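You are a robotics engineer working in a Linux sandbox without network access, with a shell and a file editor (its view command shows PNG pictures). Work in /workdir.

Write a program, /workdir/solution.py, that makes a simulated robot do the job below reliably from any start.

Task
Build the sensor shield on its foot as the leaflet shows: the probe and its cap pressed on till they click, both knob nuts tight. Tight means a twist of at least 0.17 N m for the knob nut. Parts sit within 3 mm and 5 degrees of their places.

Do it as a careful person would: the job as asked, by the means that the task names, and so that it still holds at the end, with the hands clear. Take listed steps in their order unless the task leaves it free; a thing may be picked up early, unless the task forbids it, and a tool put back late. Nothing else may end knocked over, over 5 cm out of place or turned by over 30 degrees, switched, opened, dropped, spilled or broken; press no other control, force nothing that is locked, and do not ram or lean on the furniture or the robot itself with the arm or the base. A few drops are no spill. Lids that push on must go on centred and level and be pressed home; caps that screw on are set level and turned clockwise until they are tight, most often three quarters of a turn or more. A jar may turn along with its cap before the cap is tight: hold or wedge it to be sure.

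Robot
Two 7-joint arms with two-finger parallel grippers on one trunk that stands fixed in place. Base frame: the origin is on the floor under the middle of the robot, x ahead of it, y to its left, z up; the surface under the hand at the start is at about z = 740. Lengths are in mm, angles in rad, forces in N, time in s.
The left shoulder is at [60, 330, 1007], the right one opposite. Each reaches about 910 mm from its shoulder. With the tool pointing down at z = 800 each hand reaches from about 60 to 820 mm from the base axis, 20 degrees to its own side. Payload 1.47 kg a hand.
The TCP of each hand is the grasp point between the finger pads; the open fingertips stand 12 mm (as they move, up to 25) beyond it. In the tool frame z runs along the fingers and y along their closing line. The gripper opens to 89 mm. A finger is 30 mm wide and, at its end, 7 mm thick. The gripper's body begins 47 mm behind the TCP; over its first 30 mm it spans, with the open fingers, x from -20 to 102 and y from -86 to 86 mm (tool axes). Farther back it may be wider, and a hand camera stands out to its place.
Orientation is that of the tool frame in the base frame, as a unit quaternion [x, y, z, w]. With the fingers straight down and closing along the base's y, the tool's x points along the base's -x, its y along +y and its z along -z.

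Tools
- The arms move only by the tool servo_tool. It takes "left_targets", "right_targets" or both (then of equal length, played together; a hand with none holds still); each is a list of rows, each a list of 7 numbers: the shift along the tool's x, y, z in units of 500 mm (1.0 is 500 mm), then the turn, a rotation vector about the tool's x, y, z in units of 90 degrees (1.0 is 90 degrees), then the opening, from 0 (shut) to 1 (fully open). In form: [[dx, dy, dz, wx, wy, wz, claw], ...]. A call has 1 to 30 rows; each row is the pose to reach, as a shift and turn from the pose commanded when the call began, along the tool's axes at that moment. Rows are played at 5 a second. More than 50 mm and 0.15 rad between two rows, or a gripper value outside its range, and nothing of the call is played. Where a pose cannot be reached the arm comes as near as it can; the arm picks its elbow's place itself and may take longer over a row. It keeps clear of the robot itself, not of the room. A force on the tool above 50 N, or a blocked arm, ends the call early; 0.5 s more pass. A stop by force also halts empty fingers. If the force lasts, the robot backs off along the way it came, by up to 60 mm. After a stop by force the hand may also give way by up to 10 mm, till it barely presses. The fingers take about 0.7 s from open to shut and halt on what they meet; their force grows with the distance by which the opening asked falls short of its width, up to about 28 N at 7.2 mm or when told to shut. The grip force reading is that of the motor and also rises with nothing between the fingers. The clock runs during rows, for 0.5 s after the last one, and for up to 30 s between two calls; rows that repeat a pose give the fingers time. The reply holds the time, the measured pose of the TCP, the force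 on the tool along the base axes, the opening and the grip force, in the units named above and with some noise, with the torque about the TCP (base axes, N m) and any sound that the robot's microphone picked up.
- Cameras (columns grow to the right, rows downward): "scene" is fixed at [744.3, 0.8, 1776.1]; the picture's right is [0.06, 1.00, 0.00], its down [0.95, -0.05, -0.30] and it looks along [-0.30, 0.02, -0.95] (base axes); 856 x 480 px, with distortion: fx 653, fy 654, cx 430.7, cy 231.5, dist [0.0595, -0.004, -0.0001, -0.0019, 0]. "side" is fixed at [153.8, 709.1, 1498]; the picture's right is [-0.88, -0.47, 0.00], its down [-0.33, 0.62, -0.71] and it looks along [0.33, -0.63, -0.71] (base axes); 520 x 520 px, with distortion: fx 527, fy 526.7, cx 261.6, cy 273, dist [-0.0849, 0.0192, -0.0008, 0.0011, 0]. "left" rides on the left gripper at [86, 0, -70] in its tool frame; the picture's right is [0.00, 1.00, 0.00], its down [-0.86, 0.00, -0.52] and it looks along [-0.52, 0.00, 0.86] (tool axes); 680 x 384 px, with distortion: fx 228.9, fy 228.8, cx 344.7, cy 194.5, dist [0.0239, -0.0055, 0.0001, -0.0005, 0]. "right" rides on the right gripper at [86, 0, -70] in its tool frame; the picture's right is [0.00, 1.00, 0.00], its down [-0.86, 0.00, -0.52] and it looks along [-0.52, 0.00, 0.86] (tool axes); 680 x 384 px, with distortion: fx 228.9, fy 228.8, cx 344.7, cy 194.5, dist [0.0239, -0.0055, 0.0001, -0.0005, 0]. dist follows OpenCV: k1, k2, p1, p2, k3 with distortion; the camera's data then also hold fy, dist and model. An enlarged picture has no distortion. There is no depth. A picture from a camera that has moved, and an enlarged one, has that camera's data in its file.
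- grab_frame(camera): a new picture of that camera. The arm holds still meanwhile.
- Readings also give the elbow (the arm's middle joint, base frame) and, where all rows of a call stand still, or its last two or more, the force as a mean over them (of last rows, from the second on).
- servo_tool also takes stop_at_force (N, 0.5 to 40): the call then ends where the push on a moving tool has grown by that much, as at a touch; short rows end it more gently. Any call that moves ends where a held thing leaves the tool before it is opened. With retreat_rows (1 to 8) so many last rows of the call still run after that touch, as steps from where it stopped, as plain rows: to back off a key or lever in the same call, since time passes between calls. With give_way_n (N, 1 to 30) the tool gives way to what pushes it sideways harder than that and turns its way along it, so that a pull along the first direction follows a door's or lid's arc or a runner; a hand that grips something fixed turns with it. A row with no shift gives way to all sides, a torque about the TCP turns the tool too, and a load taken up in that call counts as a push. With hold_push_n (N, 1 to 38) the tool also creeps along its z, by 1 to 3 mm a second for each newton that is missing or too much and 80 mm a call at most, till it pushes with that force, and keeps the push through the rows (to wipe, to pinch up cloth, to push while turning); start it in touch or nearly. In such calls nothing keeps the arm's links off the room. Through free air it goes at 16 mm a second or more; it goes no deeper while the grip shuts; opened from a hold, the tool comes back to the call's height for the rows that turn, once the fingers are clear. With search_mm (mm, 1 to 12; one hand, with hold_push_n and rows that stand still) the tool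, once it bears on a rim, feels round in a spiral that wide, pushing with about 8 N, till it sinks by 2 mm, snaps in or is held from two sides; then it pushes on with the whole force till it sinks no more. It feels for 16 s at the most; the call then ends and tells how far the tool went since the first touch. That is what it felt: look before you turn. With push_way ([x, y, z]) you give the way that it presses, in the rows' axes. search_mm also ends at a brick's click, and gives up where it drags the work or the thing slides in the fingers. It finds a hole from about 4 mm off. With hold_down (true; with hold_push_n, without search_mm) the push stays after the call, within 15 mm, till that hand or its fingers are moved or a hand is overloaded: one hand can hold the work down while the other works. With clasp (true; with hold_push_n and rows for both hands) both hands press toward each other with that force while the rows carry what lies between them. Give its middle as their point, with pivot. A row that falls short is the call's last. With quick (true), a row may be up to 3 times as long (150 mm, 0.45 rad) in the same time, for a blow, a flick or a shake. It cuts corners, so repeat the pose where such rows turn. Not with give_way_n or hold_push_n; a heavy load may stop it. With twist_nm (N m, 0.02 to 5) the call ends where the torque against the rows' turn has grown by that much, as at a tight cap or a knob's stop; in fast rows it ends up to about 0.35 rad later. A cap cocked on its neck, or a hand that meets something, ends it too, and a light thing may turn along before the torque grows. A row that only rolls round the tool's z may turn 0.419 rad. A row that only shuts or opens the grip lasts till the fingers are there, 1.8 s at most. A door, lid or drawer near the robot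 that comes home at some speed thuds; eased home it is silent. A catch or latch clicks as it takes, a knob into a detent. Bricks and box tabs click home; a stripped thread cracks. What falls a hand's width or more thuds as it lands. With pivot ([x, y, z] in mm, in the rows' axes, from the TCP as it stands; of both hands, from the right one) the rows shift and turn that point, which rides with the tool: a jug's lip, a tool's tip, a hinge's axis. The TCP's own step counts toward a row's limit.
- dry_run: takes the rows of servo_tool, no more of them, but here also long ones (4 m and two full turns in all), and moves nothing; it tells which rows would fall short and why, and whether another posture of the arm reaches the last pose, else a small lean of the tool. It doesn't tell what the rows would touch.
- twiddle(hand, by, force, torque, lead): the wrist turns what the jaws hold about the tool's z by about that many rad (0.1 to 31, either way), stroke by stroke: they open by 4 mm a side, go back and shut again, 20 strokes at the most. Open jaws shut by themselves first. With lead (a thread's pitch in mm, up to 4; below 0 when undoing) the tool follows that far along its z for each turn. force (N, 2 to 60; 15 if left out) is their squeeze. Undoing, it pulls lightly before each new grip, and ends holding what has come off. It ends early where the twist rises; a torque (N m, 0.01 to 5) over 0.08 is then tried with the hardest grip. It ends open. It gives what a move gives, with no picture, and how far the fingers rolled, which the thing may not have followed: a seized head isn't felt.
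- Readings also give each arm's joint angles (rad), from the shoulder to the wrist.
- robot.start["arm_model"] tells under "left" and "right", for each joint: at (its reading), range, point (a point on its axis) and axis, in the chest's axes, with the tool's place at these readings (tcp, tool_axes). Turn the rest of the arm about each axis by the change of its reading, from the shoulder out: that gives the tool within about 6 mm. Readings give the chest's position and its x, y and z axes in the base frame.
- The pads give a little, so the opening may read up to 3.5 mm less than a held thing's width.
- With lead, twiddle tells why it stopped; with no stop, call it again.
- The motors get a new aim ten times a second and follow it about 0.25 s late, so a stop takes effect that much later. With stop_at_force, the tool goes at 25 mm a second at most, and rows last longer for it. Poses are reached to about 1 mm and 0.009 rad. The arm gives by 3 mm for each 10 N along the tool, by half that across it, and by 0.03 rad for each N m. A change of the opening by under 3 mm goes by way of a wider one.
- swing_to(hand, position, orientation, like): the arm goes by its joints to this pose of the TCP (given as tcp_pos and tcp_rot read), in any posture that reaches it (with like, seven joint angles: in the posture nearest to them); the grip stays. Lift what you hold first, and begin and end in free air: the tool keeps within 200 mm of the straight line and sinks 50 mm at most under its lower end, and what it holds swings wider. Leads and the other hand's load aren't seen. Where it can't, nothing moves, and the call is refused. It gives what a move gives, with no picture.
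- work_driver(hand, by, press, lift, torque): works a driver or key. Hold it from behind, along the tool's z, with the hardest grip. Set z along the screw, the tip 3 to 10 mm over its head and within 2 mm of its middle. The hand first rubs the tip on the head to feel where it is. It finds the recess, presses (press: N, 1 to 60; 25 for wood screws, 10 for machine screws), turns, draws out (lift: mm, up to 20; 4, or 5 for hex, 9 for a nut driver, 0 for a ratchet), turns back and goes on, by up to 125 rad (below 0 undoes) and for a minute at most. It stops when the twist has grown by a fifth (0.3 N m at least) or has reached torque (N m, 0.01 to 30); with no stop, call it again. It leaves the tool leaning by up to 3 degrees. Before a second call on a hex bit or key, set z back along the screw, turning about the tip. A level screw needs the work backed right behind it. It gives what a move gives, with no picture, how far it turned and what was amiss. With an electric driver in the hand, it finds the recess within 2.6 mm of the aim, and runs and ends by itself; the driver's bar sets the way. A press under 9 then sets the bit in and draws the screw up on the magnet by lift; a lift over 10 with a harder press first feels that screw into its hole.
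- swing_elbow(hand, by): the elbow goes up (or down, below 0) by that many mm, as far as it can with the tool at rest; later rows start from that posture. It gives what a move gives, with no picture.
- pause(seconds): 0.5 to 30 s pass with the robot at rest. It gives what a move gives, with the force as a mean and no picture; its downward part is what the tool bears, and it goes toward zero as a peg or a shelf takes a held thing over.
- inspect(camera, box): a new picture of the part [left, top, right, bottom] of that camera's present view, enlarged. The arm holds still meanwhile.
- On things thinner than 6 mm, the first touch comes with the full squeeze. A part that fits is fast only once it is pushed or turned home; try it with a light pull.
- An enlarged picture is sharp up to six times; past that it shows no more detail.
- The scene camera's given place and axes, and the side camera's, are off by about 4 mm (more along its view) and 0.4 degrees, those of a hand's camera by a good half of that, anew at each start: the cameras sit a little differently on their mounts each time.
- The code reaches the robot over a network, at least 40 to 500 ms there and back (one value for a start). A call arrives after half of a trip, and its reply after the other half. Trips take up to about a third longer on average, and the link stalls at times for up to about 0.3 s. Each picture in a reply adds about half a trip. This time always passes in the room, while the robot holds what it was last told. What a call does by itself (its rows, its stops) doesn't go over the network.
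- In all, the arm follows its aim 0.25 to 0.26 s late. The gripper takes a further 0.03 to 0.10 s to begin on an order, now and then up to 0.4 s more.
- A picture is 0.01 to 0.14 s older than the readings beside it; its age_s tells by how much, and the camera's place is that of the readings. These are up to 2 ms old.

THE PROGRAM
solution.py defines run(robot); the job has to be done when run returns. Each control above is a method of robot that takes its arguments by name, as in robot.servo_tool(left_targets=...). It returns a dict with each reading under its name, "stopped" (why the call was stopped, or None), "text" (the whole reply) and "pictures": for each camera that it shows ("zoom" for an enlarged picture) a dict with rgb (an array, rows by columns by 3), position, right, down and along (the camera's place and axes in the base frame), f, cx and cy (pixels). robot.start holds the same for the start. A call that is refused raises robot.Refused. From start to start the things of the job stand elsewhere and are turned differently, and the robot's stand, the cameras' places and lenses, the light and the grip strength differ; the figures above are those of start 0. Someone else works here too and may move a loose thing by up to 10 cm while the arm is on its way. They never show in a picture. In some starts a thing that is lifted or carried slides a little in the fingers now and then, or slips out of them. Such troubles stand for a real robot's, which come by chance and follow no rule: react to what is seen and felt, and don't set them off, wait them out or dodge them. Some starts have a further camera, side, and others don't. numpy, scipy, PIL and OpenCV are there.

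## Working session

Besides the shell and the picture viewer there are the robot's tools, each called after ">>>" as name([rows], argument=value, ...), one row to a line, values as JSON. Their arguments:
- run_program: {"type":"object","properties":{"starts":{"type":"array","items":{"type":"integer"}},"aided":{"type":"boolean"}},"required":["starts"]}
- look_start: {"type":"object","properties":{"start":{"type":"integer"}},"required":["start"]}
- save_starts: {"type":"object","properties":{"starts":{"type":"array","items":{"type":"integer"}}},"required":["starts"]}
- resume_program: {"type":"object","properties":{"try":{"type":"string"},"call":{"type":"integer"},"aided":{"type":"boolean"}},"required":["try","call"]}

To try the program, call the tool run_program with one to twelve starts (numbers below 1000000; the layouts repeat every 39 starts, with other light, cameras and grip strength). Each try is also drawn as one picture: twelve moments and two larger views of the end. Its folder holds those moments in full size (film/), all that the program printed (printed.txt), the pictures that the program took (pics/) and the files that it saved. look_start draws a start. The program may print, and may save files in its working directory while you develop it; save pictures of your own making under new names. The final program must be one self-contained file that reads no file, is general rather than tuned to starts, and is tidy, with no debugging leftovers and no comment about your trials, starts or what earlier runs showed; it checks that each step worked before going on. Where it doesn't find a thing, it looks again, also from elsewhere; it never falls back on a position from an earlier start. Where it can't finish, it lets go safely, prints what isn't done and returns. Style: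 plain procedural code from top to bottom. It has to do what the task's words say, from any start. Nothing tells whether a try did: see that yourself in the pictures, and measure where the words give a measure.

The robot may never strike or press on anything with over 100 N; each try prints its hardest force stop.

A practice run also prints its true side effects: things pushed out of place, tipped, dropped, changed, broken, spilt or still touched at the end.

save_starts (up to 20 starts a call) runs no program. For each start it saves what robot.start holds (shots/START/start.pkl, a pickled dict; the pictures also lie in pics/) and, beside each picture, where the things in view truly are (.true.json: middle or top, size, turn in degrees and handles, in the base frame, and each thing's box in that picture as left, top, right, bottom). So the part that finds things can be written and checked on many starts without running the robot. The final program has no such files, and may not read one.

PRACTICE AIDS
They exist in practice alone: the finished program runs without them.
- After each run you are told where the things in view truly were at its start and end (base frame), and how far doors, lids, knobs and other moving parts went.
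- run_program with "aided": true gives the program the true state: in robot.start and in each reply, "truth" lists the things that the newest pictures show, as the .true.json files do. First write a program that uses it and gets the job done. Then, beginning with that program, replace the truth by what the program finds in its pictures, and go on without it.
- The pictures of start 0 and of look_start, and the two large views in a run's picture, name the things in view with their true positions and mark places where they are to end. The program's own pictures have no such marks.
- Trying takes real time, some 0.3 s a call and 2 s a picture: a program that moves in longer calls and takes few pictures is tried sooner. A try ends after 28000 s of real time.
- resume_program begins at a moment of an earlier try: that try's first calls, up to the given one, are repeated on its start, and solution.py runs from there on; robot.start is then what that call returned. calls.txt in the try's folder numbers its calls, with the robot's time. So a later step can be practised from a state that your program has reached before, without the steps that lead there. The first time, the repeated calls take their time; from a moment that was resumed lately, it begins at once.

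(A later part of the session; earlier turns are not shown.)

```bash
cd /workdir; cat dev/p2_see.py
```

```text
# ---------------------------------------------------------------- shapes

ROD_SPAN = 37.0
ROD_TOP = 118.0
HOLES = [(ROD_SPAN, 3.45), (-ROD_SPAN, 3.45)]

# Each part is round: (height, radius) corners of its profile, then further rims as (height, offset, radius).
SHAPES = {
    "spacer": ([(0, 7), (16, 7)], [(0, 0, 3.5), (16, 0, 3.5)]),
    "nut": ([(0, 7.7), (3.8, 7.7), (3.8, 11.35), (18, 11.35)], [(0, 0, 3.8), (18, 0, 3.1)]),
    "probe": ([(0, 8), (25.8, 8), (25.8, 5.8), (31.8, 5.7), (31.8, 1.7), (47.8, 1.7)], []),
    "cap": ([(0, 9.45), (25, 9.45), (28, 9.3)], [(0, 0, 6)]),
    "ring": ([(0, 58.3), (14.4, 47.2), (14.4, 25.1), (24, 25.1)], [(24, 0, 22.4)] + [(14.4, *hole) for hole in HOLES]),
    "roof": ([(0, 58.3), (14.4, 47.2), (14.4, 8), (25.5, 8)], [(14.4, *hole) for hole in HOLES]),
    "foot": ([(0, 60), (16, 60), (16, 11), (23, 11)], [(23, 0, 8.5)]),
    "socket": ([(-7, 11), (0, 11)], [(0, 0, 8.5)]),
    "rod": ([(-20, 3), (-2, 3), (0, 2)], []),
}
LARGE = ("ring", "roof", "foot")


def length(kind):
    return max(height for height, _ in SHAPES[kind][0])


def radius(kind):
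    return max(across for _, across in SHAPES[kind][0])


def standing(kind, base, yaw=0.0):
    """A part by its base's middle and its axes: along its holes, across them, and from its base to its top."""
    return {"kind": kind, "base": np.array(base, float), "axes": turn(np.radians(yaw) * UP)}


def lying(kind, middle, yaw):
    axis = heading(yaw)
    return {"kind": kind, "base": middle - axis * length(kind) / 2,
            "axes": np.column_stack([-UP, np.cross(UP, axis), axis])}


def middle(part):
    return part["base"] + part["axes"][:, 2] * length(part["kind"]) / 2


def upright(part):
    return part["axes"][2, 2] > 0.7


def on_end(part):
    return abs(part["axes"][2, 2]) > 0.7


def bottom(part):
    return middle(part)[2] - (length(part["kind"]) / 2 if on_end(part) else radius(part["kind"]))


def moved(part, move):
    """The part shifted, and turned about its middle."""
    spin = turn(move[3:])
    return dict(part, base=middle(part) + move[:3] + spin @ (part["base"] - middle(part)), axes=spin @ part["axes"])


def outline(part, eye):
    """Points on the edges of a part that show from a place, and the edges' directions there."""
    corners, rims = SHAPES[part["kind"]]
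    eye = (eye - part["base"]) @ part["axes"]
    points, along = [], []
    for height, offset, across in [(height, 0, across) for height, across in corners if height > -20] + rims:
        angles = np.linspace(0, 2 * np.pi, int(np.clip(4 * across, 16, 56)), endpoint=False)
        points.append(np.column_stack([offset + across * np.cos(angles), across * np.sin(angles), height + 0 * angles]))
        along.append(np.column_stack([-np.sin(angles), np.cos(angles), 0 * angles]))
    for (low, across), (high, across_high) in zip(corners, corners[1:]):
        if across == across_high and np.hypot(*eye[:2]) > 1.2 * across:
            heights = np.arange(low + 0.5, high, 1.5)
            for side in (1, -1):
                angle = np.arctan2(eye[1], eye[0]) + side * np.arccos(across / np.hypot(*eye[:2]))
                points.append([[across * np.cos(angle), across * np.sin(angle), height] for height in heights])
                along.append(np.tile(UP, (len(heights), 1)))
    points, along = np.vstack(points), np.vstack(along)
    way = points + unit(eye - points) * np.array([0.7, 1.5, 3, 6, 10, 16, 25])[:, None, None]
    heights, radii = np.transpose(corners)
    solid = np.interp(way[..., 2], heights + np.linspace(-0.12, 0.12, len(corners)), radii, left=0, right=0)
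    shown = (np.hypot(way[..., 0], way[..., 1]) > solid - 0.1).all(0)
    return part["base"] + points[shown] @ part["axes"].T, along[shown] @ part["axes"].T


# ---------------------------------------------------------------- matching shapes to pictures

def sample(image, pixels):
    """Values of an image at pixels given in rows and columns of any number; zero outside it."""
    flat = np.clip(pixels.reshape(-1, 2), -9, 9999).astype(np.float32)
    padded = np.vstack([flat, np.zeros((-len(flat) % 1024, 2), np.float32)]).reshape(-1, 1024, 2)
    values = cv2.remap(image, padded, None, cv2.INTER_LINEAR)
    return values.reshape((-1,) + image.shape[2:])[:len(flat)].reshape(pixels.shape[:-1] + image.shape[2:])


def in_sight(view, points):
    pixels = project(view, points)
    return ((pixels > 1) & (pixels < np.array(view["rgb"].shape[1::-1]) - 2)).all(-1)


def past_fingers(view, points):
    """Which points the fingers do not hide or touch."""
    place, axes = view["tool"]
    eye, rays = (view["position"] - place) @ axes, (points - view["position"]) @ axes + 1e-9
    gap, tip = view["picture"]["opening"] / 2 - 0.4, fingertip(view["picture"]["opening"])
    clear = np.ones(len(points), bool)
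    for side in (1, -1):
        for box in (((-16, gap, tip - 45), (16, gap + 14, tip + 0.5)), ((-14, gap, -90), (14, gap + 50, tip - 42))):
            crossings = (np.array(box) * [1, side, 1] - eye)[:, None] / rays
            clear &= crossings.min(0).max(1) > np.minimum(crossings.max(0).min(1), 1.0)
    return clear


def pixel_size(view, point):
    return float((point - view["position"]) @ view["axes"][:, 2] / view["f"])


def edge_field(view, level):
    """The direction of the picture's edges (as a doubled angle), whatever their contrast, blurred by level."""
    fields = view["picture"].setdefault("edges", {})
    if 0 not in fields:
        tone = cv2.GaussianBlur(np.log(view["rgb"].astype(np.float32) + 12), (0, 0), 1.0)
        tone = tone @ np.array([[0.33, 1.5, 0], [0.34, -1.5, -1.5], [0.33, 0, 1.5]], np.float32)
        across, down = cv2.Sobel(tone, -1, 1, 0) / 8, cv2.Sobel(tone, -1, 0, 1) / 8
        peak = cv2.dilate((across ** 2 + down ** 2).sum(-1), np.ones((5, 5), np.uint8)) + 0.015 ** 2
        fields[0] = np.dstack([(across ** 2 - down ** 2).sum(-1), 2 * (across * down).sum(-1)]) / peak[..., None]
    if level not in fields:
        fields[level] = cv2.GaussianBlur(fields[0], (0, 0), 2 ** (level / 2) * 0.6)
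    return fields[level]


def evidence(view, part, moves, level=0):
    """For points of a part's outline: how well the picture's edges run along it after each of some small
    moves (from -1 to 1), the share of the outline that each point stands for, and its pixel."""
    points, along = outline(part, view["position"])
    shown = in_sight(view, points) & past_fingers(view, points)
    if shown.mean() < 0.4:
        return np.zeros((len(moves), 1)), np.ones(1), np.zeros((1, 2))
    points, along = points[shown], along[shown]
    pixels = project(view, points)
    steps = project(view, points + 0.1 * along) - pixels + 1e-9
    (x, y), shares = unit(steps).T, np.linalg.norm(steps, axis=1)
    places = (points - middle(part)) @ turn(moves[:, 3:]).transpose(0, 2, 1) + middle(part) + moves[:, None, :3]
    field = sample(edge_field(view, level), project(view, places))
    return field[..., 0] * (y * y - x * x) - field[..., 1] * 2 * x * y, shares / shares.sum(), pixels


def fit(view, part, freedoms, rounds=9, pull=0.0):
    """Move a part, by up to each of the given moves either way, to where its edges agree best with a view."""
    freedoms = np.array(freedoms, float)
    count = {1: 15, 2: 5, 3: 4}.get(len(freedoms), 2)
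    grid = np.stack(np.meshgrid(*[np.arange(-count, count + 1) / count] * len(freedoms)), -1).reshape(-1, len(freedoms))
    sweep = np.linalg.norm(freedoms[:, :3], axis=1) + np.linalg.norm(freedoms[:, 3:], axis=1) * radius(part["kind"])
    spacing = sweep.max() / count / max(pixel_size(view, middle(part)), 0.02)
    total = np.zeros(len(freedoms))
    for _ in range(rounds):
        level = int(np.clip(np.round(2 * np.log2(spacing)), 0, 8))
        values, shares, _ = evidence(view, part, grid @ freedoms, level)
        scores = values @ shares
        best = np.argmax(scores - (pull * abs(scores.max()) + 1e-6) * ((total + grid) ** 2).sum(1))
        part, total = moved(part, grid[best] @ freedoms), total + grid[best]
        if spacing < 0.4:
            break
        grid, spacing = grid * 0.4, spacing * 0.4
    return dict(part, score=float(scores[best]))


def level_moves(reach, twist=0.0):
    """The freedoms of a part that rests on a level surface."""
    return [[reach, 0, 0, 0, 0, 0], [0, reach, 0, 0, 0, 0]] + [[0, 0, 0, 0, 0, np.radians(twist)]] * (twist > 0)


# ---------------------------------------------------------------- colours

def green(rgb):
    rgb = rgb + 4.0
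    return (rgb[..., 1] > 1.1 * rgb[..., 0]) & (rgb[..., 1] > 1.04 * rgb[..., 2])


def materials(view):
    """Masks of the materials in a view, told apart by their colour against the mat's in the same camera."""
    if "materials" not in view["picture"]:
        tone = np.log((cv2.GaussianBlur(view["rgb"].astype(np.float32), (0, 0), 1.2) + 4) / world[view["hand"]]["mat colour"])
        red, blue = tone[..., 0] - tone[..., 1] - 0.30, tone[..., 2] - tone[..., 1] - 0.18
        warm, pink, light = 0.66 * red - 0.75 * blue, 0.75 * red + 0.66 * blue, tone.mean(-1)
        mat = (pink < -0.22) & (warm < 0.12)
        grey = ~mat & (warm < 0.15)
        brown = warm > 0.48
        beige = ~(mat | grey | brown) & (pink < -0.05)
        masks = {"mat": mat, "wood": ~(mat | grey | brown | beige), "beige": beige, "brown": brown,
                 "grey": grey | (light < -0.9) & ~mat, "dark": light < -0.45, "white": grey & (light > 0.2),
                 "glare": view["rgb"].max(-1) > 248}
        view["picture"]["materials"] = {name: mask.astype(np.float32) for name, mask in masks.items()}
    return view["picture"]["materials"]


def silhouette(view, part, grown=0.0):
    """A mask of the pixels that a part covers."""
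    mask = np.zeros(view["rgb"].shape[:2], np.uint8)
    corners = SHAPES[part["kind"]][0]
    circle = np.array([heading(angle) for angle in range(0, 360, 12)])
    for ends in zip(corners, corners[1:]):
        points = np.vstack([circle * (across + grown) + UP * (height + side * grown)
                            for (height, across), side in zip(ends, (-1, 1))])
        pixels = np.clip(project(view, part["base"] + points @ part["axes"].T), -3000, 3000)
        cv2.fillConvexPoly(mask, cv2.convexHull(pixels.round().astype(np.int32)), 1)
    return mask > 0


# ---------------------------------------------------------------- finding parts

MAP_CORNER = np.array([0.0, -800.0])
MAP_SIZE = (1100, 1600)
COLOURS = {"spacer": "grey", "nut": "grey", "probe": "beige", "cap": "brown", "ring": "white", "roof": "white", "foot": "grey"}


def cells(points):
    """Indices into the maps of the table, which have a cell for each mm."""
    index = np.clip(np.rint(points[..., :2] - MAP_CORNER), 0, np.array(MAP_SIZE) - 1).astype(int)
    return index[..., 0], index[..., 1]


def plane(z, step=1):
    x, y = np.mgrid[0:MAP_SIZE[0]:step, 0:MAP_SIZE[1]:step].astype(np.float32)
    return np.dstack([x + MAP_CORNER[0], y + MAP_CORNER[1], np.full_like(x, z)])


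def surface(point):
    return MAT_Z if world["mat"][cells(point)] else TABLE_Z


def blobs(view, material, inner, outer, least):
    """Places where a material fills a band of radii but not a wider band, seen from above."""
    points = plane(MAT_Z + 5, 2)
    pixels = project(view, points)
    shown = in_sight(view, points).astype(np.float32)
    mask = cv2.morphologyEx(sample(materials(view)[material], pixels), cv2.MORPH_CLOSE, np.ones((5, 5), np.uint8)) * shown
    distance = 2 * np.hypot(*np.mgrid[-(outer[1] // 2):outer[1] // 2 + 1, -(outer[1] // 2):outer[1] // 2 + 1])
    shares = []
    for low, high in (inner, outer):
        band = ((distance >= low) & (distance <= high)).astype(np.float32)
        seen = cv2.filter2D(shown, -1, band / band.sum())
        shares.append(cv2.filter2D(mask, -1, band / band.sum()) / np.maximum(seen, 0.6))
    response = cv2.GaussianBlur(shares[0] - shares[1], (0, 0), 1.2)
    peaks = (response > least) & (response >= cv2.dilate(response, np.ones((inner[1] + 1,) * 2, np.uint8)))
    return pixels[peaks]


def resting(view, pixel, height):
    """The point on a pixel's ray that is a given height over the mat or the table."""
    point = at_height(view, pixel, MAT_Z + height)
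    return at_height(view, pixel, surface(point) + height)


def rated(view, part):
    """The part with a rating of how its edges show all round, and of its colour against that round it."""
    masks, inside = materials(view), silhouette(view, part, -0.7)
    around = silhouette(view, part, 3.5) & ~silhouette(view, part, 1.2)
    values, shares, pixels = evidence(view, part, np.zeros((1, 6)), 1)
    if not inside.any() or not around.any() or len(shares) < 10:
        return dict(part, rating=0.0)
    sector = np.digitize(np.arctan2(*(pixels - shares @ pixels).T), np.linspace(-np.pi, np.pi, 7)[1:-1])
    sectors = np.sort(np.bincount(sector, values[0] * shares, 6) / (np.bincount(sector, shares, 6) + 1e-3))
    colour = masks[COLOURS[part["kind"]]]
    rating = (values[0] @ shares + sectors[:2].mean()) / 2 * (1 - 0.6 * colour[around].mean())
    rating *= min(1.0, np.maximum(colour, 0.6 * masks["glare"])[inside].mean() + 0.25)
    if part["kind"] == "nut":
        rating *= min(1.0, masks["dark"][inside].mean() + 0.4)
    if part["kind"] in LARGE:
        core = silhouette(view, dict(part, kind="socket", base=part["base"] + 15 * UP))
        hollow = (masks["mat"] + masks["wood"])[core].sum() > 0.3 * core.sum()
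        rating *= 1.0 if hollow == (part["kind"] == "ring") else 0.5
    whole = in_sight(view, outline(part, view["position"])[0]).mean()
    return dict(part, rating=float(rating * whole ** 0.5), grain=pixel_size(view, middle(part)) / whole ** 4)


def small_part(view, pixel, kind):
    """The best reading of a blob as a small part of one kind: upright, upside down or lying."""
    base = resting(view, pixel, length(kind) * 0.45) - UP * length(kind) * 0.45
    readings = [fit(view, moved(standing(kind, base), np.r_[0, 0, 0, roll, 0, 0]), level_moves(7))
                for roll in ((0, np.pi) if kind in ("nut", "cap") else (0,))]
    centre = resting(view, pixel, radius(kind))
    trials = [fit(view, lying(kind, centre + heading(yaw) * 9 * (kind == "probe"), yaw), level_moves(5), 1)
              for yaw in range(0, 180 if kind == "spacer" else 360, 20)]
    for trial in sorted(trials, key=lambda trial: -trial["score"])[:2 if kind == "spacer" else 4]:
        readings.append(fit(view, trial, level_moves(2, 14)))
    return max((rated(view, reading) for reading in readings), key=lambda reading: reading["rating"])


def hole_line(view, part):
    """A ring or the roof turned about its axis to where its holes show."""
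    angles = np.radians(np.arange(0, 360))
    circle = np.column_stack([np.cos(angles), np.sin(angles), 0 * angles]) * ROD_SPAN + 13 * UP
    pixels = project(view, part["base"] + circle @ part["axes"].T)
    light = sample(view["rgb"].astype(np.float32), pixels).mean(-1)
    dip = np.maximum(ndimage.grey_closing(light, 25, mode="wrap") - light, 0)
    best = np.argmax(ndimage.gaussian_filter1d(dip[:180] + dip[180:], 3, mode="wrap"))
    return moved(part, np.r_[0, 0, 0, part["axes"][:, 2] * angles[best]])


def refitted(view, part):
    """A part that rests on the table, moved by a little to where a view shows it, and rated."""
    return rated(view, fit(view, part, level_moves(2, 0 if on_end(part) and part["kind"] not in LARGE else 4)))


def large_part(view, pixel, kind):
    """The best reading of a blob as a ring, the roof or the foot."""
    part = fit(view, standing(kind, resting(view, pixel, 8) - UP * 8), level_moves(10))
    if kind != "foot":
        part = fit(view, hole_line(view, part), level_moves(1.5, 3))
    return rated(view, part)


def find_parts(view):
    """All the parts that show in a view."""
    if "parts" not in view:
        found = [large_part(view, pixel, kind) for pixel in blobs(view, "grey", (30, 52), (64, 72), 0.45) for kind in LARGE]
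        for material in ("grey", "beige", "brown"):
            for pixel in blobs(view, material, (0, 6), (17, 21), 0.42):
                found += [small_part(view, pixel, kind) for kind in COLOURS if COLOURS[kind] == material and kind not in LARGE]
        view["parts"] = distinct(sorted((part for part in found if part["rating"] > 0.13), key=lambda part: -part["rating"]))
    return view["parts"]


def overlap(part, other):
    apart = np.linalg.norm((middle(part) - middle(other))[:2])
    return apart < 0.8 * (radius(part["kind"]) + radius(other["kind"]))


def distinct(parts):
    """Of parts that take up the same place, the first."""
    kept = []
    for part in parts:
        if not any(overlap(part, other) for other in kept):
            kept.append(part)
    return kept


def map_mat(views):
    """Find the mat: its colour in each camera, and its outline."""
    points, mat = plane(MAT_Z), np.zeros(MAP_SIZE, bool)
    for view in views:
        mat |= green(sample(view["rgb"], project(view, points)))
    labels = ndimage.label(ndimage.binary_opening(mat, np.ones((9, 9))))[0]
    if labels.max() == 0:
        raise Trouble("the mat is not in sight")
    mat = labels == np.bincount(labels[labels > 0]).argmax()
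    for hand in {view["hand"] for view in views}:
        colours = [sample(view["rgb"], project(view, points[mat][::50])) for view in views if view["hand"] == hand]
        colours = np.vstack(colours)
        world[hand]["mat colour"] = np.median(colours[green(colours)], axis=0).astype(np.float32) + 4
    centre, size, angle = cv2.minAreaRect(np.argwhere(mat.T).astype(np.float32))
    corners = cv2.boxPoints((centre, (size[0] + 6, size[1] + 6), angle))
    world["mat"] = cv2.fillConvexPoly(np.zeros(MAP_SIZE, np.uint8), corners.round().astype(np.int32), 1) > 0
    world["mat limits"] = corners.min(0)[::-1] + MAP_CORNER, corners.max(0)[::-1] + MAP_CORNER
```

```bash
cd /workdir; cat dev/p3_map.py
```

```text
# ---------------------------------------------------------------- the table as a height map

def disc(size):
    return cv2.getStructuringElement(cv2.MORPH_ELLIPSE, (size, size))


def seen_as(views, mask_of, z):
    """The cells that show in some view as a given mask, taken at one height."""
    points = plane(z)
    return np.any([sample(mask_of(view).astype(np.float32), project(view, points)) > 0.5 for view in views], axis=0)


def part_pixels(view):
    masks = [silhouette(view, part, 2.0) for part in find_parts(view) if part["rating"] > 0.21]
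    return np.any(masks + [np.zeros(view["rgb"].shape[:2], bool)], axis=0)


def open_ground(view):
    return materials(view)["wood"] + materials(view)["mat"] + part_pixels(view) > 0


def peg_pixels(view):
    return (materials(view)["mat"] + materials(view)["grey"] + part_pixels(view)) == 0


def map_ground(views):
    """Heights of all that is no part: table, mat, the mat's pegs, and whatever stands round the mat."""
    mat, (low, high) = world["mat"].astype(np.uint8), world["mat limits"]
    ground = np.where(mat, MAT_Z, TABLE_Z).astype(np.float32)
    pegs = seen_as(views, peg_pixels, MAT_Z + 5) & ~seen_as(views, lambda view: materials(view)["mat"], MAT_Z + 5)
    ground[ndimage.binary_opening(pegs & (cv2.erode(mat, disc(17)) > 0), np.ones((2, 2)))] = MAT_Z + 10
    x, y, _ = plane(0).transpose(2, 0, 1)
    beside = (y < low[1]) | (y > high[1])
    taken = np.where(beside, ~seen_as(views, open_ground, TABLE_Z + 80), ~seen_as(views, open_ground, TABLE_Z))
    taken = ndimage.binary_fill_holes(cv2.morphologyEx((taken & (x > low[0])).astype(np.uint8), cv2.MORPH_CLOSE, disc(15)))
    taken = (cv2.morphologyEx(taken.astype(np.uint8), cv2.MORPH_OPEN, disc(41)) > 0) & (cv2.dilate(mat, disc(29)) == 0)
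    ground[taken] = TABLE_Z + np.where(beside, 88, np.minimum(60 + 3.5 * np.cumsum(taken, axis=0), 260))[taken]
    ground[np.hypot(x, y) < 110] = 1100
    world["ground"] = ground


def paint(heights, part):
    """Raise a height map to the top of a part."""
    reach = int(radius(part["kind"]) + length(part["kind"]) / 2) + 2
    x, y = cells(middle(part))
    window = heights[max(x - reach, 0):x + reach, max(y - reach, 0):y + reach]
    steps = np.indices(window.shape).transpose(1, 2, 0) + [max(x - reach, 0), max(y - reach, 0)] + MAP_CORNER - part["base"][:2]
    corners = np.array(SHAPES[part["kind"]][0], float)
    if upright(part):
        across = np.linalg.norm(steps, axis=-1)
        rim = np.maximum.accumulate(corners[::-1, 1]) + 1e-3 * np.arange(len(corners))
        top = np.interp(across, rim, corners[::-1, 0], right=-999)
    elif on_end(part):
        top = np.where(np.linalg.norm(steps, axis=-1) < radius(part["kind"]), 0, -999)
    else:
        along, across = steps @ part["axes"][:2, 2], steps @ np.cross(UP, part["axes"][:, 2])[:2]
        thickness = np.interp(along, *corners.T, left=0, right=0)
        top = np.where(abs(across) < thickness, np.sqrt(abs(thickness ** 2 - across ** 2)), -999)
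    np.maximum(window, part["base"][2] + top, out=window, casting="unsafe")


def rods(foot):
    return [standing("rod", foot["base"] + side * ROD_SPAN * foot["axes"][:, 0] + ROD_TOP * UP) for side in (1, -1)]


def height_map(*without):
    """The heights of everything but some parts, with a narrow and with a wide margin round each thing."""
    heights = world["ground"].copy()
    for part in world["parts"] + world["built"] + world["rods"]:
        if not any(part is other for other in without):
            paint(heights, part)
    return [cv2.dilate(heights, disc(size)) for size in (5, 13)]


# ---------------------------------------------------------------- the hand among the things

def box_points(x, y, z, spacing):
    """Points on the faces of a box."""
    ticks = [np.linspace(low, high, int((high - low) / spacing) + 2) for low, high in (x, y, z)]
    points = np.stack(np.meshgrid(*ticks), -1).reshape(-1, 3)
    return points[((points == points.min(0)) | (points == points.max(0))).any(1)]


@functools.cache
def hand_points(width):
    """Points on the gripper, its camera and the wrist, in the tool's axes."""
    gap, tip = width / 2, fingertip(width)
    finger = [box_points((-15, 15), (gap, gap + 7), (tip - 40, tip), 3.5),
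              box_points((-10, 10), (gap + 7, gap + 14), (tip - 48, tip - 7), 5)]
    finger += [box_points((-13, 13), (gap + out, gap + out + 8), (tip - 40 - 0.55 * out, tip - 35 - 0.55 * out), 6)
               for out in range(14, 48, 8)]
    finger = np.vstack(finger)
    body = [box_points((-23, 23), (-54, 54), (-80, -45), 6), box_points((-38, 38), (-54, 54), (-150, -80), 9),
            box_points((-55, -30), (-19, 19), (-118, -75), 7), box_points((68, 106), (-24, 24), (-95, -55), 7),
            box_points((38, 68), (-8, 8), (-125, -85), 7), box_points((-60, 60), (-60, 60), (-300, -150), 25)]
    return np.vstack([finger, finger * [1, -1, 1]] + body)


def load_points(held):
    """Points on a held part, in the tool's axes."""
    circle = np.array([heading(angle) for angle in range(0, 360, 10)])
    points = np.vstack([circle * across + height * UP for height, across in SHAPES[held["kind"]][0]])
    return held["base"] + points @ held["axes"].T


def riding_points(hand):
    """Points on a hand and on what it holds."""
    held = world[hand]["held"]
    return np.vstack([hand_points(round(opening(hand)))] + ([load_points(held)] if held else []))


def headroom(heights, points, place, axes):
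    """How far points that ride with the tool could go down from a pose before they touch something."""
    points = place + points @ axes.T
    return float((points[:, 2] - heights[cells(points)]).min())


def raised(place, height):
    return np.array([place[0], place[1], max(place[2], height)])


def route(hand, place, axes, height):
    """Poses along the way to a pose, with both ends raised to a height; None where that is out of reach."""
    start, start_axes = tool(hand)
    first = np.array(world[hand + "_joint angles"]) if height <= start[2] else posture(hand, raised(start, height), start_axes)
    last = posture(hand, raised(place, height), axes)
    if first is None or last is None:
        return None
    return [forward(hand, first + share * (last - first))[:2] for share in np.linspace(0, 1, 25)]


def travel(hand, place, axes):
    """Bring the tool to a pose over everything on the table: up as far as needed, across, and down."""
    arm = world[hand]
    heights = np.maximum(cv2.dilate(height_map()[1], np.ones((25, 25), np.uint8)), MAT_Z + 20)
    points = riding_points(hand)
    best, best_room = None, -np.inf
    for height in np.arange(min(tool(hand)[0][2], place[2]), 1180, 20):
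        poses = route(hand, place, axes, height)
        room = min(headroom(heights, points, *pose) for pose in poses) if poses else -np.inf
        if room > best_room + 3:
            best, best_room = height, room
        if best_room > 22:
            break
    if best is None:
        raise Trouble(f"the {hand} hand finds no way to {place.round()}")
    arm["parked"] = False
    replies = [slide(hand, raised(tool(hand)[0], best))] if best > tool(hand)[0][2] + 1 else []
    if not any(reply["stopped"] for reply in replies):
        replies.append(swing(hand, raised(place, best), axes))
    if best > place[2] + 1 and not any(reply["stopped"] for reply in replies):
        replies.append(slide(hand, place, axes))
    if any(reply["stopped"] for reply in replies) or np.linalg.norm(tool(hand)[0] - place) > 8:
        raise Trouble(f"the {hand} hand did not get to {place.round()}")


def park(hand):
    """Take a hand out to its own side, clear of the other."""
    if not world[hand]["parked"]:
        side = 1 if hand == "left" else -1
        travel(hand, shoulder(hand) + 350 * heading(side * 45) + 20 * UP, attitude(side * 135))
        world[hand]["parked"] = True


def make_way_for(hand):
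    park(HANDS[1 - HANDS.index(hand)])


# ---------------------------------------------------------------- looking round

def overview(hand, point):
    """A wide view of the table round a point, from well above it."""
    make_way_for(hand)
    away = (point - shoulder(hand)) * [1, 1, 0]
    place = raised(point - unit(away) * (np.linalg.norm(away) - np.clip(np.linalg.norm(away), 290, 640)), 1000)
    yaw = max(0, bearing(away) + 20) if hand == "left" else min(0, bearing(away) - 20)
    if opening(hand) < 80 and not world[hand]["held"]:
        slide(hand, width=FULL_OPENING)
    travel(hand, place, attitude(yaw))
    return enlarge(hand, [133, 0, 547, 234])


def survey():
    """Wide views that cover the mat and the table round it."""
    low, high = world["mat limits"]
    points = [np.array([high[0] + x, (low[1] + high[1]) / 2 + y, MAT_Z])
              for x, y in ((-250, -330), (-60, -330), (-60, 0), (-250, 0), (-250, 330), (-60, 330))]
    return [overview("right" if point[1] < 0 else "left", point) for point in points]


def loose_parts(view):
    """The parts in a view that lie on the mat or the table."""
    tower = np.any([silhouette(view, part) for part in world["built"]], axis=0).astype(np.float32)
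    return [part for part in find_parts(view) if part["kind"] != "foot" and part["rating"] > 0.17
            and world["ground"][cells(middle(part))] < MAT_Z + 20 and sample(tower, project(view, middle(part)[None]))[0] < 0.5
            and np.linalg.norm((middle(part) - world["built"][0]["base"])[:2]) > radius("foot") + radius(part["kind"]) - 4]


def take_stock(views):
    """List the loose parts anew from some views."""
    parts = [part for view in views for part in loose_parts(view)]
    world["parts"] = distinct(sorted(parts, key=lambda part: -part["rating"] / part["grain"] ** 0.3))


def find_foot(views):
    """The foot, turned to where its rods show."""
    feet = [(part, view) for view in views for part in find_parts(view) if part["kind"] == "foot" and part["rating"] > 0.25]
    if not feet:
        raise Trouble("the foot is not in sight")
    base = max(feet, key=lambda found: found[0]["rating"])[0]["base"]
    return max((standing("foot", base, yaw) for yaw in range(0, 180, 5)), key=lambda foot: sum(
        fit(view, rod, level_moves(4), 2)["score"] for rod in rods(foot) for _, view in feet))


def foot_views(hand, foot):
    """Views of the socket and the rods from all round."""
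    make_way_for(hand)
    centre, views = foot["base"] + 80 * UP, []
    for index, angle in enumerate(range(30, 360, 60)):
        for tilt in ((0, -20, 35), (35, 0, -20), (-20, 0, 35))[index % 3]:
            axes = attitude(bearing(centre - shoulder(hand)) + angle, tilt)
            ray = axes @ unit(np.array([-0.35, 0, 1]))
            place = centre - axes @ CAMERA_PLACE - ray * (110 - axes[2] @ -CAMERA_PLACE) / -ray[2]
            if posture(hand, place, axes) is not None and headroom(height_map()[1], hand_points(89), place, axes) > 20:
                travel(hand, place, axes)
                views.append(look_at(hand, [rod["base"] for rod in rods(foot)] + [foot["base"] + 20 * UP], 18))
                break
    return views


def calibrate(hand, views, foot):
    """Find how a hand's camera sits on its mount, and the foot's pose as that hand has it."""
    def landmarks(values):
        posed = standing("foot", foot["base"] + values[6:9], bearing(foot["axes"][:, 0]) + values[9])
        return [dict(posed, kind="socket", base=posed["base"] + 23 * UP)] + rods(posed)

    def misses(values):
        marks = landmarks(values)
        errors = []
        for picture, index, pixel in matches:
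            view, point = mounted(hand, picture, values[:6], np.zeros(3)), marks[index]["base"]
            errors += list((project(view, point) - pixel) * pixel_size(view, point) / 0.15)
        return np.r_[errors, values / [3, 3, 3, 6, 6, 6, 10, 10, 3, 10]]

    values = np.zeros(10)
    for reach in (9.0, 4.0, 1.5):
        matches = []
        for view in (mounted(hand, view["picture"], values[:6], np.zeros(3)) for view in views):
            for index, mark in enumerate(landmarks(values)):
                mark = fit(view, mark, level_moves(reach))
                if mark["score"] > 0.15:
                    matches.append((view["picture"], index, project(view, mark["base"])))
        values = least_squares(misses, values, loss="soft_l1" if reach > 5 else "cauchy", f_scale=2.0).x
    if (abs(misses(values)[:-10].reshape(-1, 2)).max(1) < 4).sum() < 8:
        raise Trouble(f"the {hand} camera cannot make out the rods")
    world[hand]["mount"] = values[:6]
    return standing("foot", foot["base"] + values[6:9], bearing(foot["axes"][:, 0]) + values[9])


def get_bearings():
    """Map the table, calibrate both cameras on the foot, and list the parts."""
    world.update(parts=[], built=[], rods=[], ground=np.full(MAP_SIZE, 900, np.float32))
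    map_mat([mounted(hand, world["pictures"][hand]) for hand in HANDS])
    views = survey()
    map_mat(views)
    foot = find_foot(views)
    map_ground(views)
    world.update(built=[foot], rods=rods(foot))
    feet = {hand: calibrate(hand, foot_views(hand, foot), foot) for hand in HANDS}
    yaw = np.mean([bearing(posed["axes"][:, 0] @ foot["axes"]) for posed in feet.values()]) + bearing(foot["axes"][:, 0])
    foot = standing("foot", [*feet["left"]["base"][:2], MAT_Z], yaw)
    for hand in HANDS:
        world[hand]["bias"] = feet[hand]["base"] - foot["base"]
    world.update(built=[foot], rods=rods(foot))
    views = [mounted(view["hand"], view["picture"]) for view in views]
    map_mat(views)
    map_ground(views)
    take_stock(views)
```

```bash
cd /workdir; cat dev/p4_plan.py; cat dev/dbg.py; cat dev/off.py dev/t2.py dev/ed.py dev/mk.sh
```

```text
# ---------------------------------------------------------------- choosing how to take and to put a part

# For each kind: the band of heights that the pads may take, its width, and the fingertips' height when it stands.
GRIPS = {
    "spacer": (0.0, 16.0, 14.0, 3.0),
    "nut": (3.8, 18.0, 23.0, 7.0),
    "probe": (0.0, 26.0, 16.0, 11.0),
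    "cap": (0.0, 27.0, 18.8, 9.0),
    "ring": (14.0, 24.0, 50.0, 15.5),
    "roof": (14.0, 26.0, 16.0, 15.5),
}
RELEASE = 7.0


def in_tool(part, place, axes):
    return dict(part, base=(part["base"] - place) @ axes, axes=axes.T @ part["axes"])


def in_room(held, place, axes):
    return dict(held, base=place + axes @ held["base"], axes=axes @ held["axes"])


def tool_pose(held, goal):
    """The tool's pose that puts a held part in a given pose."""
    axes = goal["axes"] @ held["axes"].T
    return goal["base"] - axes @ held["base"], axes


def grip_middle(part):
    low, high = GRIPS[part["kind"]][:2]
    return part["base"] + part["axes"][:, 2] * (low + high) / 2


def by_the_ends(held):
    return abs(held["axes"][1, 2]) > 0.7


def grip_width(held):
    return length(held["kind"]) if by_the_ends(held) else GRIPS[held["kind"]][2]


def bite(held):
    """A measure, in square mm, of how much of a part lies well within the pads."""
    low, high = GRIPS[held["kind"]][:2]
    points = np.arange(low + 0.25, high, 0.5)[:, None] * UP
    if by_the_ends(held):
        points = 5 * np.array([heading(angle) for angle in range(0, 360, 15)])
    x, _, z = (held["base"] + points @ held["axes"].T).T
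    return float(np.clip(np.minimum(15 - abs(x), fingertip(grip_width(held)) - z), 0, 5).sum() / 2)


def ways_to_take(part):
    """Yaws, tilts, offsets and spare openings of the hand, each after its cost, the plainest first."""
    kind, own_yaw = part["kind"], bearing(part["axes"][:, 0 if on_end(part) else 2])
    if kind in LARGE:
        yaws = [(abs(skew) / 30, own_yaw + skew + half) for skew in (0, -12, 12, -24, 24) for half in (0, 180)]
    elif on_end(part):
        yaws = [(0, yaw) for yaw in range(0, 360, 15)]
    else:
        yaws = [(0, own_yaw), (0, own_yaw + 180)] + [(2, own_yaw + 90), (2, own_yaw - 90)] * (kind in ("spacer", "nut"))
    offsets = (0, -4, 4, -8, 8, -11, 11) if on_end(part) else range(-18, 19, 2)
    return sorted((cost + abs(tilt) / 20 + abs(offset) / 8 + (spare < 10), yaw, tilt, offset, spare) for cost, yaw in yaws
                  for tilt in (0, -10, 10, -20, 20, -30, 30, 45, 60) for offset in offsets for spare in (10, 5))


def way_key(part, yaw, tilt):
    return part["kind"], round(yaw / 15) % 24, tilt, *(middle(part)[:2] // 10)


def grasp(part, maps, yaw, tilt, offset, spare):
    """The tool's pose for one way to take a part, as low as is wanted and there is room for; or None."""
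    axes = attitude(yaw, tilt)
    width = grip_width(in_tool(part, np.zeros(3), axes))
    corners = np.array([[-15, 0, fingertip(width)], [15, 0, fingertip(width)]]) @ axes.T
    edge = corners[0] + (corners[1] - corners[0]) * (0.5 - 0.4 * np.clip(tilt / 20, -1, 1))
    place = grip_middle(part) + heading(yaw) * offset - edge
    place[2] = bottom(part) + (GRIPS[part["kind"]][3] if upright(part) else 1.2) - corners[:, 2].min()
    points = np.vstack([hand_points(round(width)), hand_points(round(width + spare))])
    place[2] += max(0.0, 1.0 - headroom(maps[0], points, place, axes))
    held = in_tool(part, place, axes)
    if bite(held) < 12:
        return None
    cost = 70 / bite(held) + 1.5 * (headroom(maps[1], points, place, axes) < 0) + 15 * max(0.0, 0.27 - part["rating"])
    return {"part": part, "place": place, "axes": axes, "width": width + spare, "held": held, "cost": cost}


def lookout(take, maps):
    """A place for the tool, short of a grasp, from where the camera has a clear view of the part; or None."""
    axes, target = take["axes"], middle(take["part"]) + 8 * UP
    place = target - axes[:, 2] * (70 + 0.5 * radius(take["part"]["kind"]) + length(take["part"]["kind"]) / 2)
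    points = hand_points(round(take["width"]))
    place[2] += max(0.0, 20 - headroom(np.maximum(maps[1], target[2]), points, place, axes))
    line = np.linspace(target, place + axes @ CAMERA_PLACE, 60)[8:]
    return place if (line[:, 2] > maps[0][cells(line)]).all() else None


def way_to_put(held, goal, maps):
    """The tool's lowest pose over a goal, and its cost; or None where the hand has no room."""
    place, axes = tool_pose(held, goal)
    if abs(axes[2, 1]) > 0.1 or axes[2, 2] > 0.1 or axes[2, 0] < -0.8:
        return None
    if goal["how"] == "screw" and (axes[2, 2] > -0.999 or abs(held["base"][0]) > 1.5):
        return None
    points = np.vstack([hand_points(round(grip_width(held))), hand_points(round(grip_width(held) + RELEASE))])
    short = max(0.0, 0.8 - headroom(maps[0], points, place, axes))
    if short > goal["may fall"]:
        return None
    cramped = headroom(maps[1], points, place + short * UP, axes) < -0.5
    hidden = goal["how"] == "press" and abs(axes[:, 1] @ world["built"][0]["axes"][:, 0]) < 0.2
    return {"goal": goal, "put place": place + short * UP, "put axes": axes,
            "put cost": short / (20 if goal["how"] == "thread" else 3) + 1.5 * cramped + 0.7 * hidden}


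def best_move(part, goals, bound=14.0):
    """The cheapest way for one hand to take a part and put it in one of some poses, if any is under a bound."""
    maps, best = height_map(part), None
    put_maps = [maps[0], height_map(part, *[rod for rod in world["rods"] if overlap(rod, goals[0])])[1]]
    hands = [hand for hand in HANDS if all(
        np.linalg.norm((middle(thing) - shoulder(hand))[:2]) < 900 for thing in (part, goals[0]))]
    puts = {}
    for cost, *way in ways_to_take(part):
        if cost + 1 >= bound:
            break
        take = None if way_key(part, *way[:2]) in world["failed"] else grasp(part, maps, *way)
        if take is None or cost + take["cost"] >= bound:
            continue
        key = np.r_[take["held"]["axes"][:, 2], grip_middle(take["held"])].round(2).tobytes()
        if key not in puts or part["kind"] in LARGE or goals[0]["how"] == "rest":
            puts[key] = sorted(filter(None, (way_to_put(take["held"], goal, put_maps) for goal in goals)), key=lambda put: put["put cost"])
        if not puts[key] or cost + take["cost"] + puts[key][0]["put cost"] >= bound:
            continue
        take["lookout"] = lookout(take, maps)
        for hand in hands if take["lookout"] is not None else ():
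            joints = posture(hand, take["place"], take["axes"])
            if joints is None or posture(hand, take["lookout"], take["axes"]) is None:
                continue
            start = cost + take["cost"] + 0.7 * world[hand]["parked"] + 0.2 * min(2.0, abs(joints - world[hand + "_joint angles"]).max())
            for put in puts[key]:
                if start + put["put cost"] >= bound:
                    break
                if hand not in put:
                    over = put["put place"] + UP * max(put["goal"]["entry"] + 15, 40)
                    put[hand] = None if posture(hand, over, put["put axes"]) is None else posture(hand, put["put place"], put["put axes"])
                total = np.inf if put[hand] is None else start + put["put cost"] + 0.25 * abs(put[hand] - joints).max()
                if total < bound:
                    best, bound = {**take, **put, "hand": hand, "total": total, "way": way, "goals": goals}, total - 0.05
    return best and dict(best, goal=dict(best["goal"], axes=best["put axes"] @ best["held"]["axes"]))


def aim_at(part, how, entry=0.0, may_fall=0.0):
    """A goal: a part's pose, how it gets there, from what height it is guided, and how far it may slide by itself."""
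    return dict(part, **{"how": how, "entry": entry, "may fall": may_fall}, rating=1.0)


def turned(goal, step=15):
    return [dict(goal, axes=turn(np.radians(yaw) * UP) @ goal["axes"]) for yaw in range(0, 360, step)]


def free_spots(part):
    """Bare places on the mat with room for a part and the fingers, the handiest first."""
    bare = cv2.distanceTransform((world["mat"] & (height_map(part)[0] <= MAT_Z)).astype(np.uint8), cv2.DIST_L2, 3)[::5, ::5]
    points, foot = plane(MAT_Z, 5), world["built"][0]["base"]
    need = radius(part["kind"]) + (2 if part["kind"] in LARGE else 14)
    reach = np.max([np.linalg.norm((points - shoulder(hand))[..., :2], axis=-1) for hand in HANDS], axis=0)
    merit = (np.minimum(bare, need + 25) + 0.4 * np.minimum(np.linalg.norm(points - foot, axis=-1), 150)
             - 0.3 * np.maximum(reach - 640, 0) - 0.03 * np.linalg.norm(points - middle(part), axis=-1))
    merit[bare < need] = -np.inf
    spots = []
    while len(spots) < 5 and merit.max() > -np.inf:
        spots.append(points[np.unravel_index(merit.argmax(), merit.shape)].astype(float))
        merit[np.linalg.norm(points - spots[-1], axis=-1) < 60] = -np.inf
    return spots


def rests(kind, spot, stand, step):
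    """Poses in which a part can be set down on a spot."""
    part = standing(kind, spot) if stand else lying(kind, spot + radius(kind) * UP, 0)
    return [aim_at(moved(part, np.r_[0, 0, 0, np.radians(yaw) * UP]), "rest", may_fall=3.0 if stand else 1.0)
            for yaw in range(0, 360, step)]


def with_part_at(part, pose, plan):
    """What a plan gives once a part has been moved to another pose."""
    parts = world["parts"]
    world["parts"] = [other for other in parts if other is not part] + [pose]
    result = plan(pose)
    world["parts"] = parts
    return result


def relay_move(part, goals):
    """A move to a free spot from where the part is easier to take on: a nut is stood up, other parts keep their lie."""
    kind = part["kind"]
    for spot in free_spots(part):
        if upright(part) or kind == "nut":
            poses = rests(kind, spot, True, 30)
            fit_poses = poses if kind in LARGE else poses[:1]
            ready = [pose for pose in fit_poses if with_part_at(part, pose, lambda pose: best_move(pose, goals, 6.0))]
            move = ready and best_move(part, ready if kind in LARGE else poses)
            if move:
                return move
    for spot in [] if upright(part) else free_spots(part):
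        onward = rests(kind, spot, True, 30) if kind == "nut" else goals
        ready = [pose for pose in rests(kind, spot, False, 30) if with_part_at(part, pose, lambda pose: best_move(pose, onward, 9.0))]
        move = ready and best_move(part, ready)
        if move:
            return move
    return None


def next_move(parts, goals):
    """The best move for one of some parts: straight to the goal, by way of a free spot, or a neighbour out of the way."""
    best = None
    for part in parts:
        best = best_move(part, goals, best["total"] - 0.1 if best else 9.0) or best
    for part in [] if best else parts:
        best = best or relay_move(part, goals) or best_move(part, goals)
    for part in [] if best else parts:
        for other in world["parts"]:
            gap = np.linalg.norm(middle(other) - middle(part)) - radius(other["kind"]) - radius(part["kind"])
            if other is not part and gap < 25:
                for spot in free_spots(other)[:2]:
                    best = best or best_move(other, rests(other["kind"], spot, upright(other), 30))
    return best


# ---------------------------------------------------------------- the leaflet's steps

PITCH = 18.4


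def steps(foot):
    """The parts in the leaflet's order, each as the poses in which it may end."""
    base, yaw = foot["base"], bearing(foot["axes"][:, 0])
    rod_tops = [rod["base"] for rod in rods(foot)]
    plan = [("the probe", turned(aim_at(standing("probe", base + 16 * UP), "press", 7.0))),
            ("the cap", turned(aim_at(standing("cap", base + 43 * UP), "press", 20.0)))]
    for level in range(5):
        seat = 16 + level * PITCH
        for top in rod_tops:
            spacer = standing("spacer", top + (seat - ROD_TOP) * UP)
            plan.append((f"a spacer of level {level + 1}", turned(aim_at(spacer, "thread", ROD_TOP - seat, ROD_TOP - seat - 13))))
        plate = standing("ring" if level < 4 else "roof", base + (seat + 4) * UP, yaw)
        plan.append((f"ring {level + 1}" if level < 4 else "the roof", turned(aim_at(plate, "thread", ROD_TOP - seat - 16, 4.0), 180)))
    for top in rod_tops:
        nut = standing("nut", top + (16 + 5 * PITCH - ROD_TOP) * UP)
        plan.append(("a knob nut", turned(aim_at(nut, "screw", ROD_TOP - 16 - 5 * PITCH))))
    return plan


# ==== development only
import pickle as _pk, time as _tm, traceback as _tb, sys as _sys
_LOG=[];_CK=[];_T0=_tm.time();np.set_printoptions(suppress=True,precision=2,linewidth=200)
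def say(*a):
    with open('o.txt','a') as f: print(*a,file=f)
def _short(s): return s.split('; the commanded')[0].replace('the force on the tool changed by as much as was asked','FORCE').replace('stopped in ','').replace(' (left hand)','').replace(' (right hand)','')
_call=call;_NOW=[0,0];_TR=[None]
def call(control,**k):
    try: r=_call(control,**k)
    except Trouble as e: _NOW[1]+=1;say('   !!',e);raise
    _NOW[0]=r.get('time',_NOW[0]);_NOW[1]+=1;_TR[0]=r.get('truth')
    if control!='inspect' and (r.get('stopped') or r.get('heard') or control in('twiddle','pause') or 'hold_push_n' in k):
        h=k.get('hand') or [x for x in HANDS if x+'_targets' in k or not world[x]['parked'] and control=='pause'][0]
        ex={a:b for a,b in r.items() if not a.startswith(HANDS+('chest','stop')) and a not in('pictures','text','time','truth')}
        f=_sys._getframe(1);ch=[]
        while f and len(ch)<3:
            if f.f_code.co_name not in('g','slide','nudge'): ch.append(f.f_code.co_name)
            f=f.f_back
        say('   >','<'.join(ch),_NOW,tool(h)[0].round(1),'F',r.get(h+'_wrist_force'),'T',r.get(h+'_torque'),'w',opening(h),_short(r.get('stopped') or ''),str(ex).replace('the '+h+' tool went since the first touch','went'))
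    return r
_enlarge=enlarge
def enlarge(hand,box):
    v=_enlarge(hand,box)
    f=_sys._getframe(1)
    while f.f_code.co_name in('look_at','g'): f=f.f_back
    pic={k:x for k,x in v['picture'].items() if k!='rgb'}
    _LOG.append(dict(pic=pic,jpg=cv2.imencode('.jpg',v['rgb'],[1,97])[1],tag=f.f_code.co_name,hand=hand,width=opening(hand),held=world[hand]['held'],time=_NOW[0],call=_NOW[1],
       mount=world[hand]['mount'],bias=world[hand]['bias'],built=list(world.get('built',[])),parts=list(world.get('parts',[])),truth=_TR[0]))
    return v
def _wrap(name,show):
    f=globals()[name]
    def g(*a,**k):
        c0=_NOW[1]
        try: r=f(*a,**k)
        except Trouble as e: say(' TROUBLE in',name,_NOW,e);raise
        _NOW.append(_NOW[1]-c0)
        try: t=show(r,*a,**k)
        except Exception as e: t='show failed '+repr(e)
        del _NOW[2:]
        if t is not None: say(f'{name} t{_NOW[0]:.0f} c{_NOW[1]} v{len(_LOG)-1}',t)
        return r
    globals()[name]=g
def _p(p): return 'None' if not p else f"{p['kind']}{'' if upright(p) else 'L%.0f'%bearing(p['axes'][:,2])} {middle(p).round(1)} {p.get('rating',p.get('score',0)):.2f}"
def _att(a): return f"yaw {bearing(np.cross(a[:,1],UP)):.0f} tilt {np.degrees(np.arctan2(a[2,0],-a[2,2])):.0f}"
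def _keep():
    import copy
    keep={k:copy.deepcopy(x) for k,x in world.items() if k not in('robot','pictures','mat','ground','text','truth')}
    for k in ('mat','ground'):
        if k in world: keep[k]=cv2.imencode('.png',world[k].astype(np.uint16))[1]
    keep['lens']={h:{k:x for k,x in world['pictures'][h].items() if k not in('rgb','edges','materials')} for h in HANDS}
    return keep
def _dump():
    _pk.dump(dict(log=_LOG,world=_keep(),ck=_CK),open('log.pkl','wb'));say('real',round(_tm.time()-_T0),'sim',_NOW)
def _ck(): _CK.append((_NOW[1],_keep()));return f'checkpoint {len(_CK)-1} built {len(world["built"])} real {_tm.time()-_T0:.0f}'
def _miss(h,p,a): return f"{(tool(h)[0]-p).round(1)} {(1000*turn_between(a,tool(h)[1])).round()} n{_NOW[2]}"
_wrap('calibrate',lambda r,h,V,f:f"{h} {len(V)} mount {world[h]['mount']} foot {r['base']} {bearing(r['axes'][:,0]):.2f}")
_wrap('take_stock',lambda r,V:f'{len(world["parts"])}: '+' | '.join(_p(p) for p in sorted(world['parts'],key=lambda p:p['kind'])))
_wrap('get_bearings',lambda r:_ck())
_wrap('do_step',lambda r,g:_ck()+'\n')
_wrap('look_closely',lambda r,m:f"{_p(m['part'])} -> {_p(r)} n{len(world['parts'])}")
_wrap('line_up',lambda m,g:f"{m['hand']} {_p(m['part'])} way {np.array(m['way']).round()} -> {m['goal']['how']} {_att(m['put axes'])} cost {m['total']:.1f}")
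_wrap('settle',lambda r,h,p,a,w:' '+_miss(h,p,a))
_wrap('pick_up',lambda r,m:f"w {opening(m['hand'])} held {world[m['hand']]['held']['base'].round(1)}")
for _n in ('thread_on','press_on','screw_on','set_down','peck'): _wrap(_n,lambda r,h,*a:f"off {(held_part(h)['base']-world[h]['goal']['base']).round(1)} F {world[h+'_wrist_force']} w {opening(h)}")
_wrap('seen_in_hand',lambda r,v,h,s:f" d {(middle(r)-middle(h)).round(1)} rot {np.degrees(turn_between(h['axes'],r['axes'])).round(1)} score {r['score']:.2f} offset {world[v['hand']]['offset']}")
_wrap('shift_foot',lambda r,o,n,a:f" {(n-o)[:2]} {a:.2f} -> {world['built'][0]['base'][:2]} {bearing(world['built'][0]['axes'][:,0]):.1f}")
_wrap('follow_rods',lambda r,v,x:None if r else 'FAILED')
_wrap('sits_right',lambda r,h,g:r)
_wrap('find_tower',lambda r,h:'')
_wrap('tighten',lambda r,h:f"{r} T {world[h+'_torque']} F {world[h+'_wrist_force']} {tool(h)[0]}")
_run=run;_RES=[]
def run(robot):
    try:
        if robot.start['time']<1: return _run(robot)
        _NOW[1],W=_pk.load(open(_RES[0]+'/log.pkl','rb'))['ck'][_RES[1]]
        world.update(W,robot=robot);world['mat']=cv2.imdecode(W['mat'],-1)>0;world['ground']=cv2.imdecode(W['ground'],-1).astype(np.float32)
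        world['pictures']={h:dict(W['lens'][h],rgb=np.zeros((384,680,3),np.uint8)) for h in HANDS}
        for h in HANDS: world[h].setdefault('goal',None)
        for p in world['parts']+world['built']: p.setdefault('rating',1.0)
        for i in range(len(world['built'])-1,_RES[2]): do_step(i)
        for h in HANDS: free_hand(h);park(h)
    except Exception: say(_tb.format_exc());print('EXC')
    finally: _dump()
# offline helpers
import pickle,glob,sys,json,types,time,os
for f in sorted(glob.glob('/workdir/dev/p[0-9]_*.py')): exec(compile(open(f).read(),f,'exec'))
sys.path.insert(0,'/workdir/dev');from mont import mont
np.set_printoptions(suppress=True,precision=2,linewidth=170)
def truth(s):
    T={}
    for f in glob.glob(f'/workdir/shots/{s%39}/pics/*.true.json'):
        for t in json.load(open(f))['things']: T[(t['name'],tuple(t['centre']))]=t
    return list(T.values())
def setup(s):
    rb=types.SimpleNamespace(start=pickle.load(open(f'/workdir/shots/{s%39}/start.pkl','rb')));begin(rb)
def draw(view,parts,scale=1,label=True):
    im=cv2.resize(np.ascontiguousarray(view['rgb'][...,::-1]),None,fx=scale,fy=scale,interpolation=cv2.INTER_CUBIC)
    for p in parts:
        uv=(project(view,outline(p,view['position'])[0])+.5)*scale-.5
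        for u in uv: cv2.circle(im,(int(round(u[0]*4)),int(round(u[1]*4))),3,(0,0,255),-1,shift=2)
        if label and len(uv): cv2.putText(im,f"{p['kind'][:3]}{'' if upright(p) else 'L'} {p.get('rating',p.get('score',0)):.2f}",(int(uv[:,0].mean())-25,int(uv[:,1].max())+14),0,.5,(255,255,0),1,cv2.LINE_AA)
    return im
def load(run):
    D=pickle.load(open(run+'/log.pkl','rb'));s=int(run.rstrip('/').split('start')[1]);setup(s)
    for k,x in D['world'].items():
        if k in('mat','ground'): x=cv2.imdecode(x,-1);x=x>0 if k=='mat' else x.astype(np.float32)
        world[k]=x
    V=[]
    for e in D['log']:
        pic=dict(e['pic'],rgb=cv2.imdecode(e['jpg'],1));pic.setdefault('opening',e['width']);pic.pop('edges',None);pic.pop('materials',None)
        v=mounted(e['hand'],pic);v.update({k:e[k] for k in e if k not in('pic','jpg','parts')});v['known']=e['parts'];V.append(v)
    return V
exec(open('/workdir/dev/off.py').read())
ims=[]
for a in sys.argv[1:]:
    run,sel=a.split(':');V=load('runs/'+run)
    for i in map(int,sel.split(',')):
        v=V[i];ps=rods(v['built'][0])
        if v['held']: ps.append(in_room(v['held'],*v['tool']))
        im=draw(v,ps,1,False);cv2.putText(im,f"{i} {v['tag']}",(5,20),0,.7,(0,255,255),2);ims.append(cv2.resize(im,(422,238),interpolation=cv2.INTER_AREA))
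ims+=[ims[0]*0]*(-len(ims)%3)
cv2.imwrite('m.png',np.vstack([np.hstack(ims[i:i+3]) for i in range(0,len(ims),3)]))
def edit(name,*pairs):
    p='/workdir/dev/'+name;s=open(p).read()
    for a,b in pairs:
        assert s.count(a)==1,(name,a,s.count(a));s=s.replace(a,b)
    open(p,'w').write(s)
def between(name,a,b):
    s=open('/workdir/dev/'+name).read();i=s.index(a);return s[i:s.index(b,i+1)] if b else s[i:]
#!/bin/bash
cd /workdir; cat dev/p[0-9]_*.py dev/dbg.py "$@" > solution.py; python -c "import solution"
```

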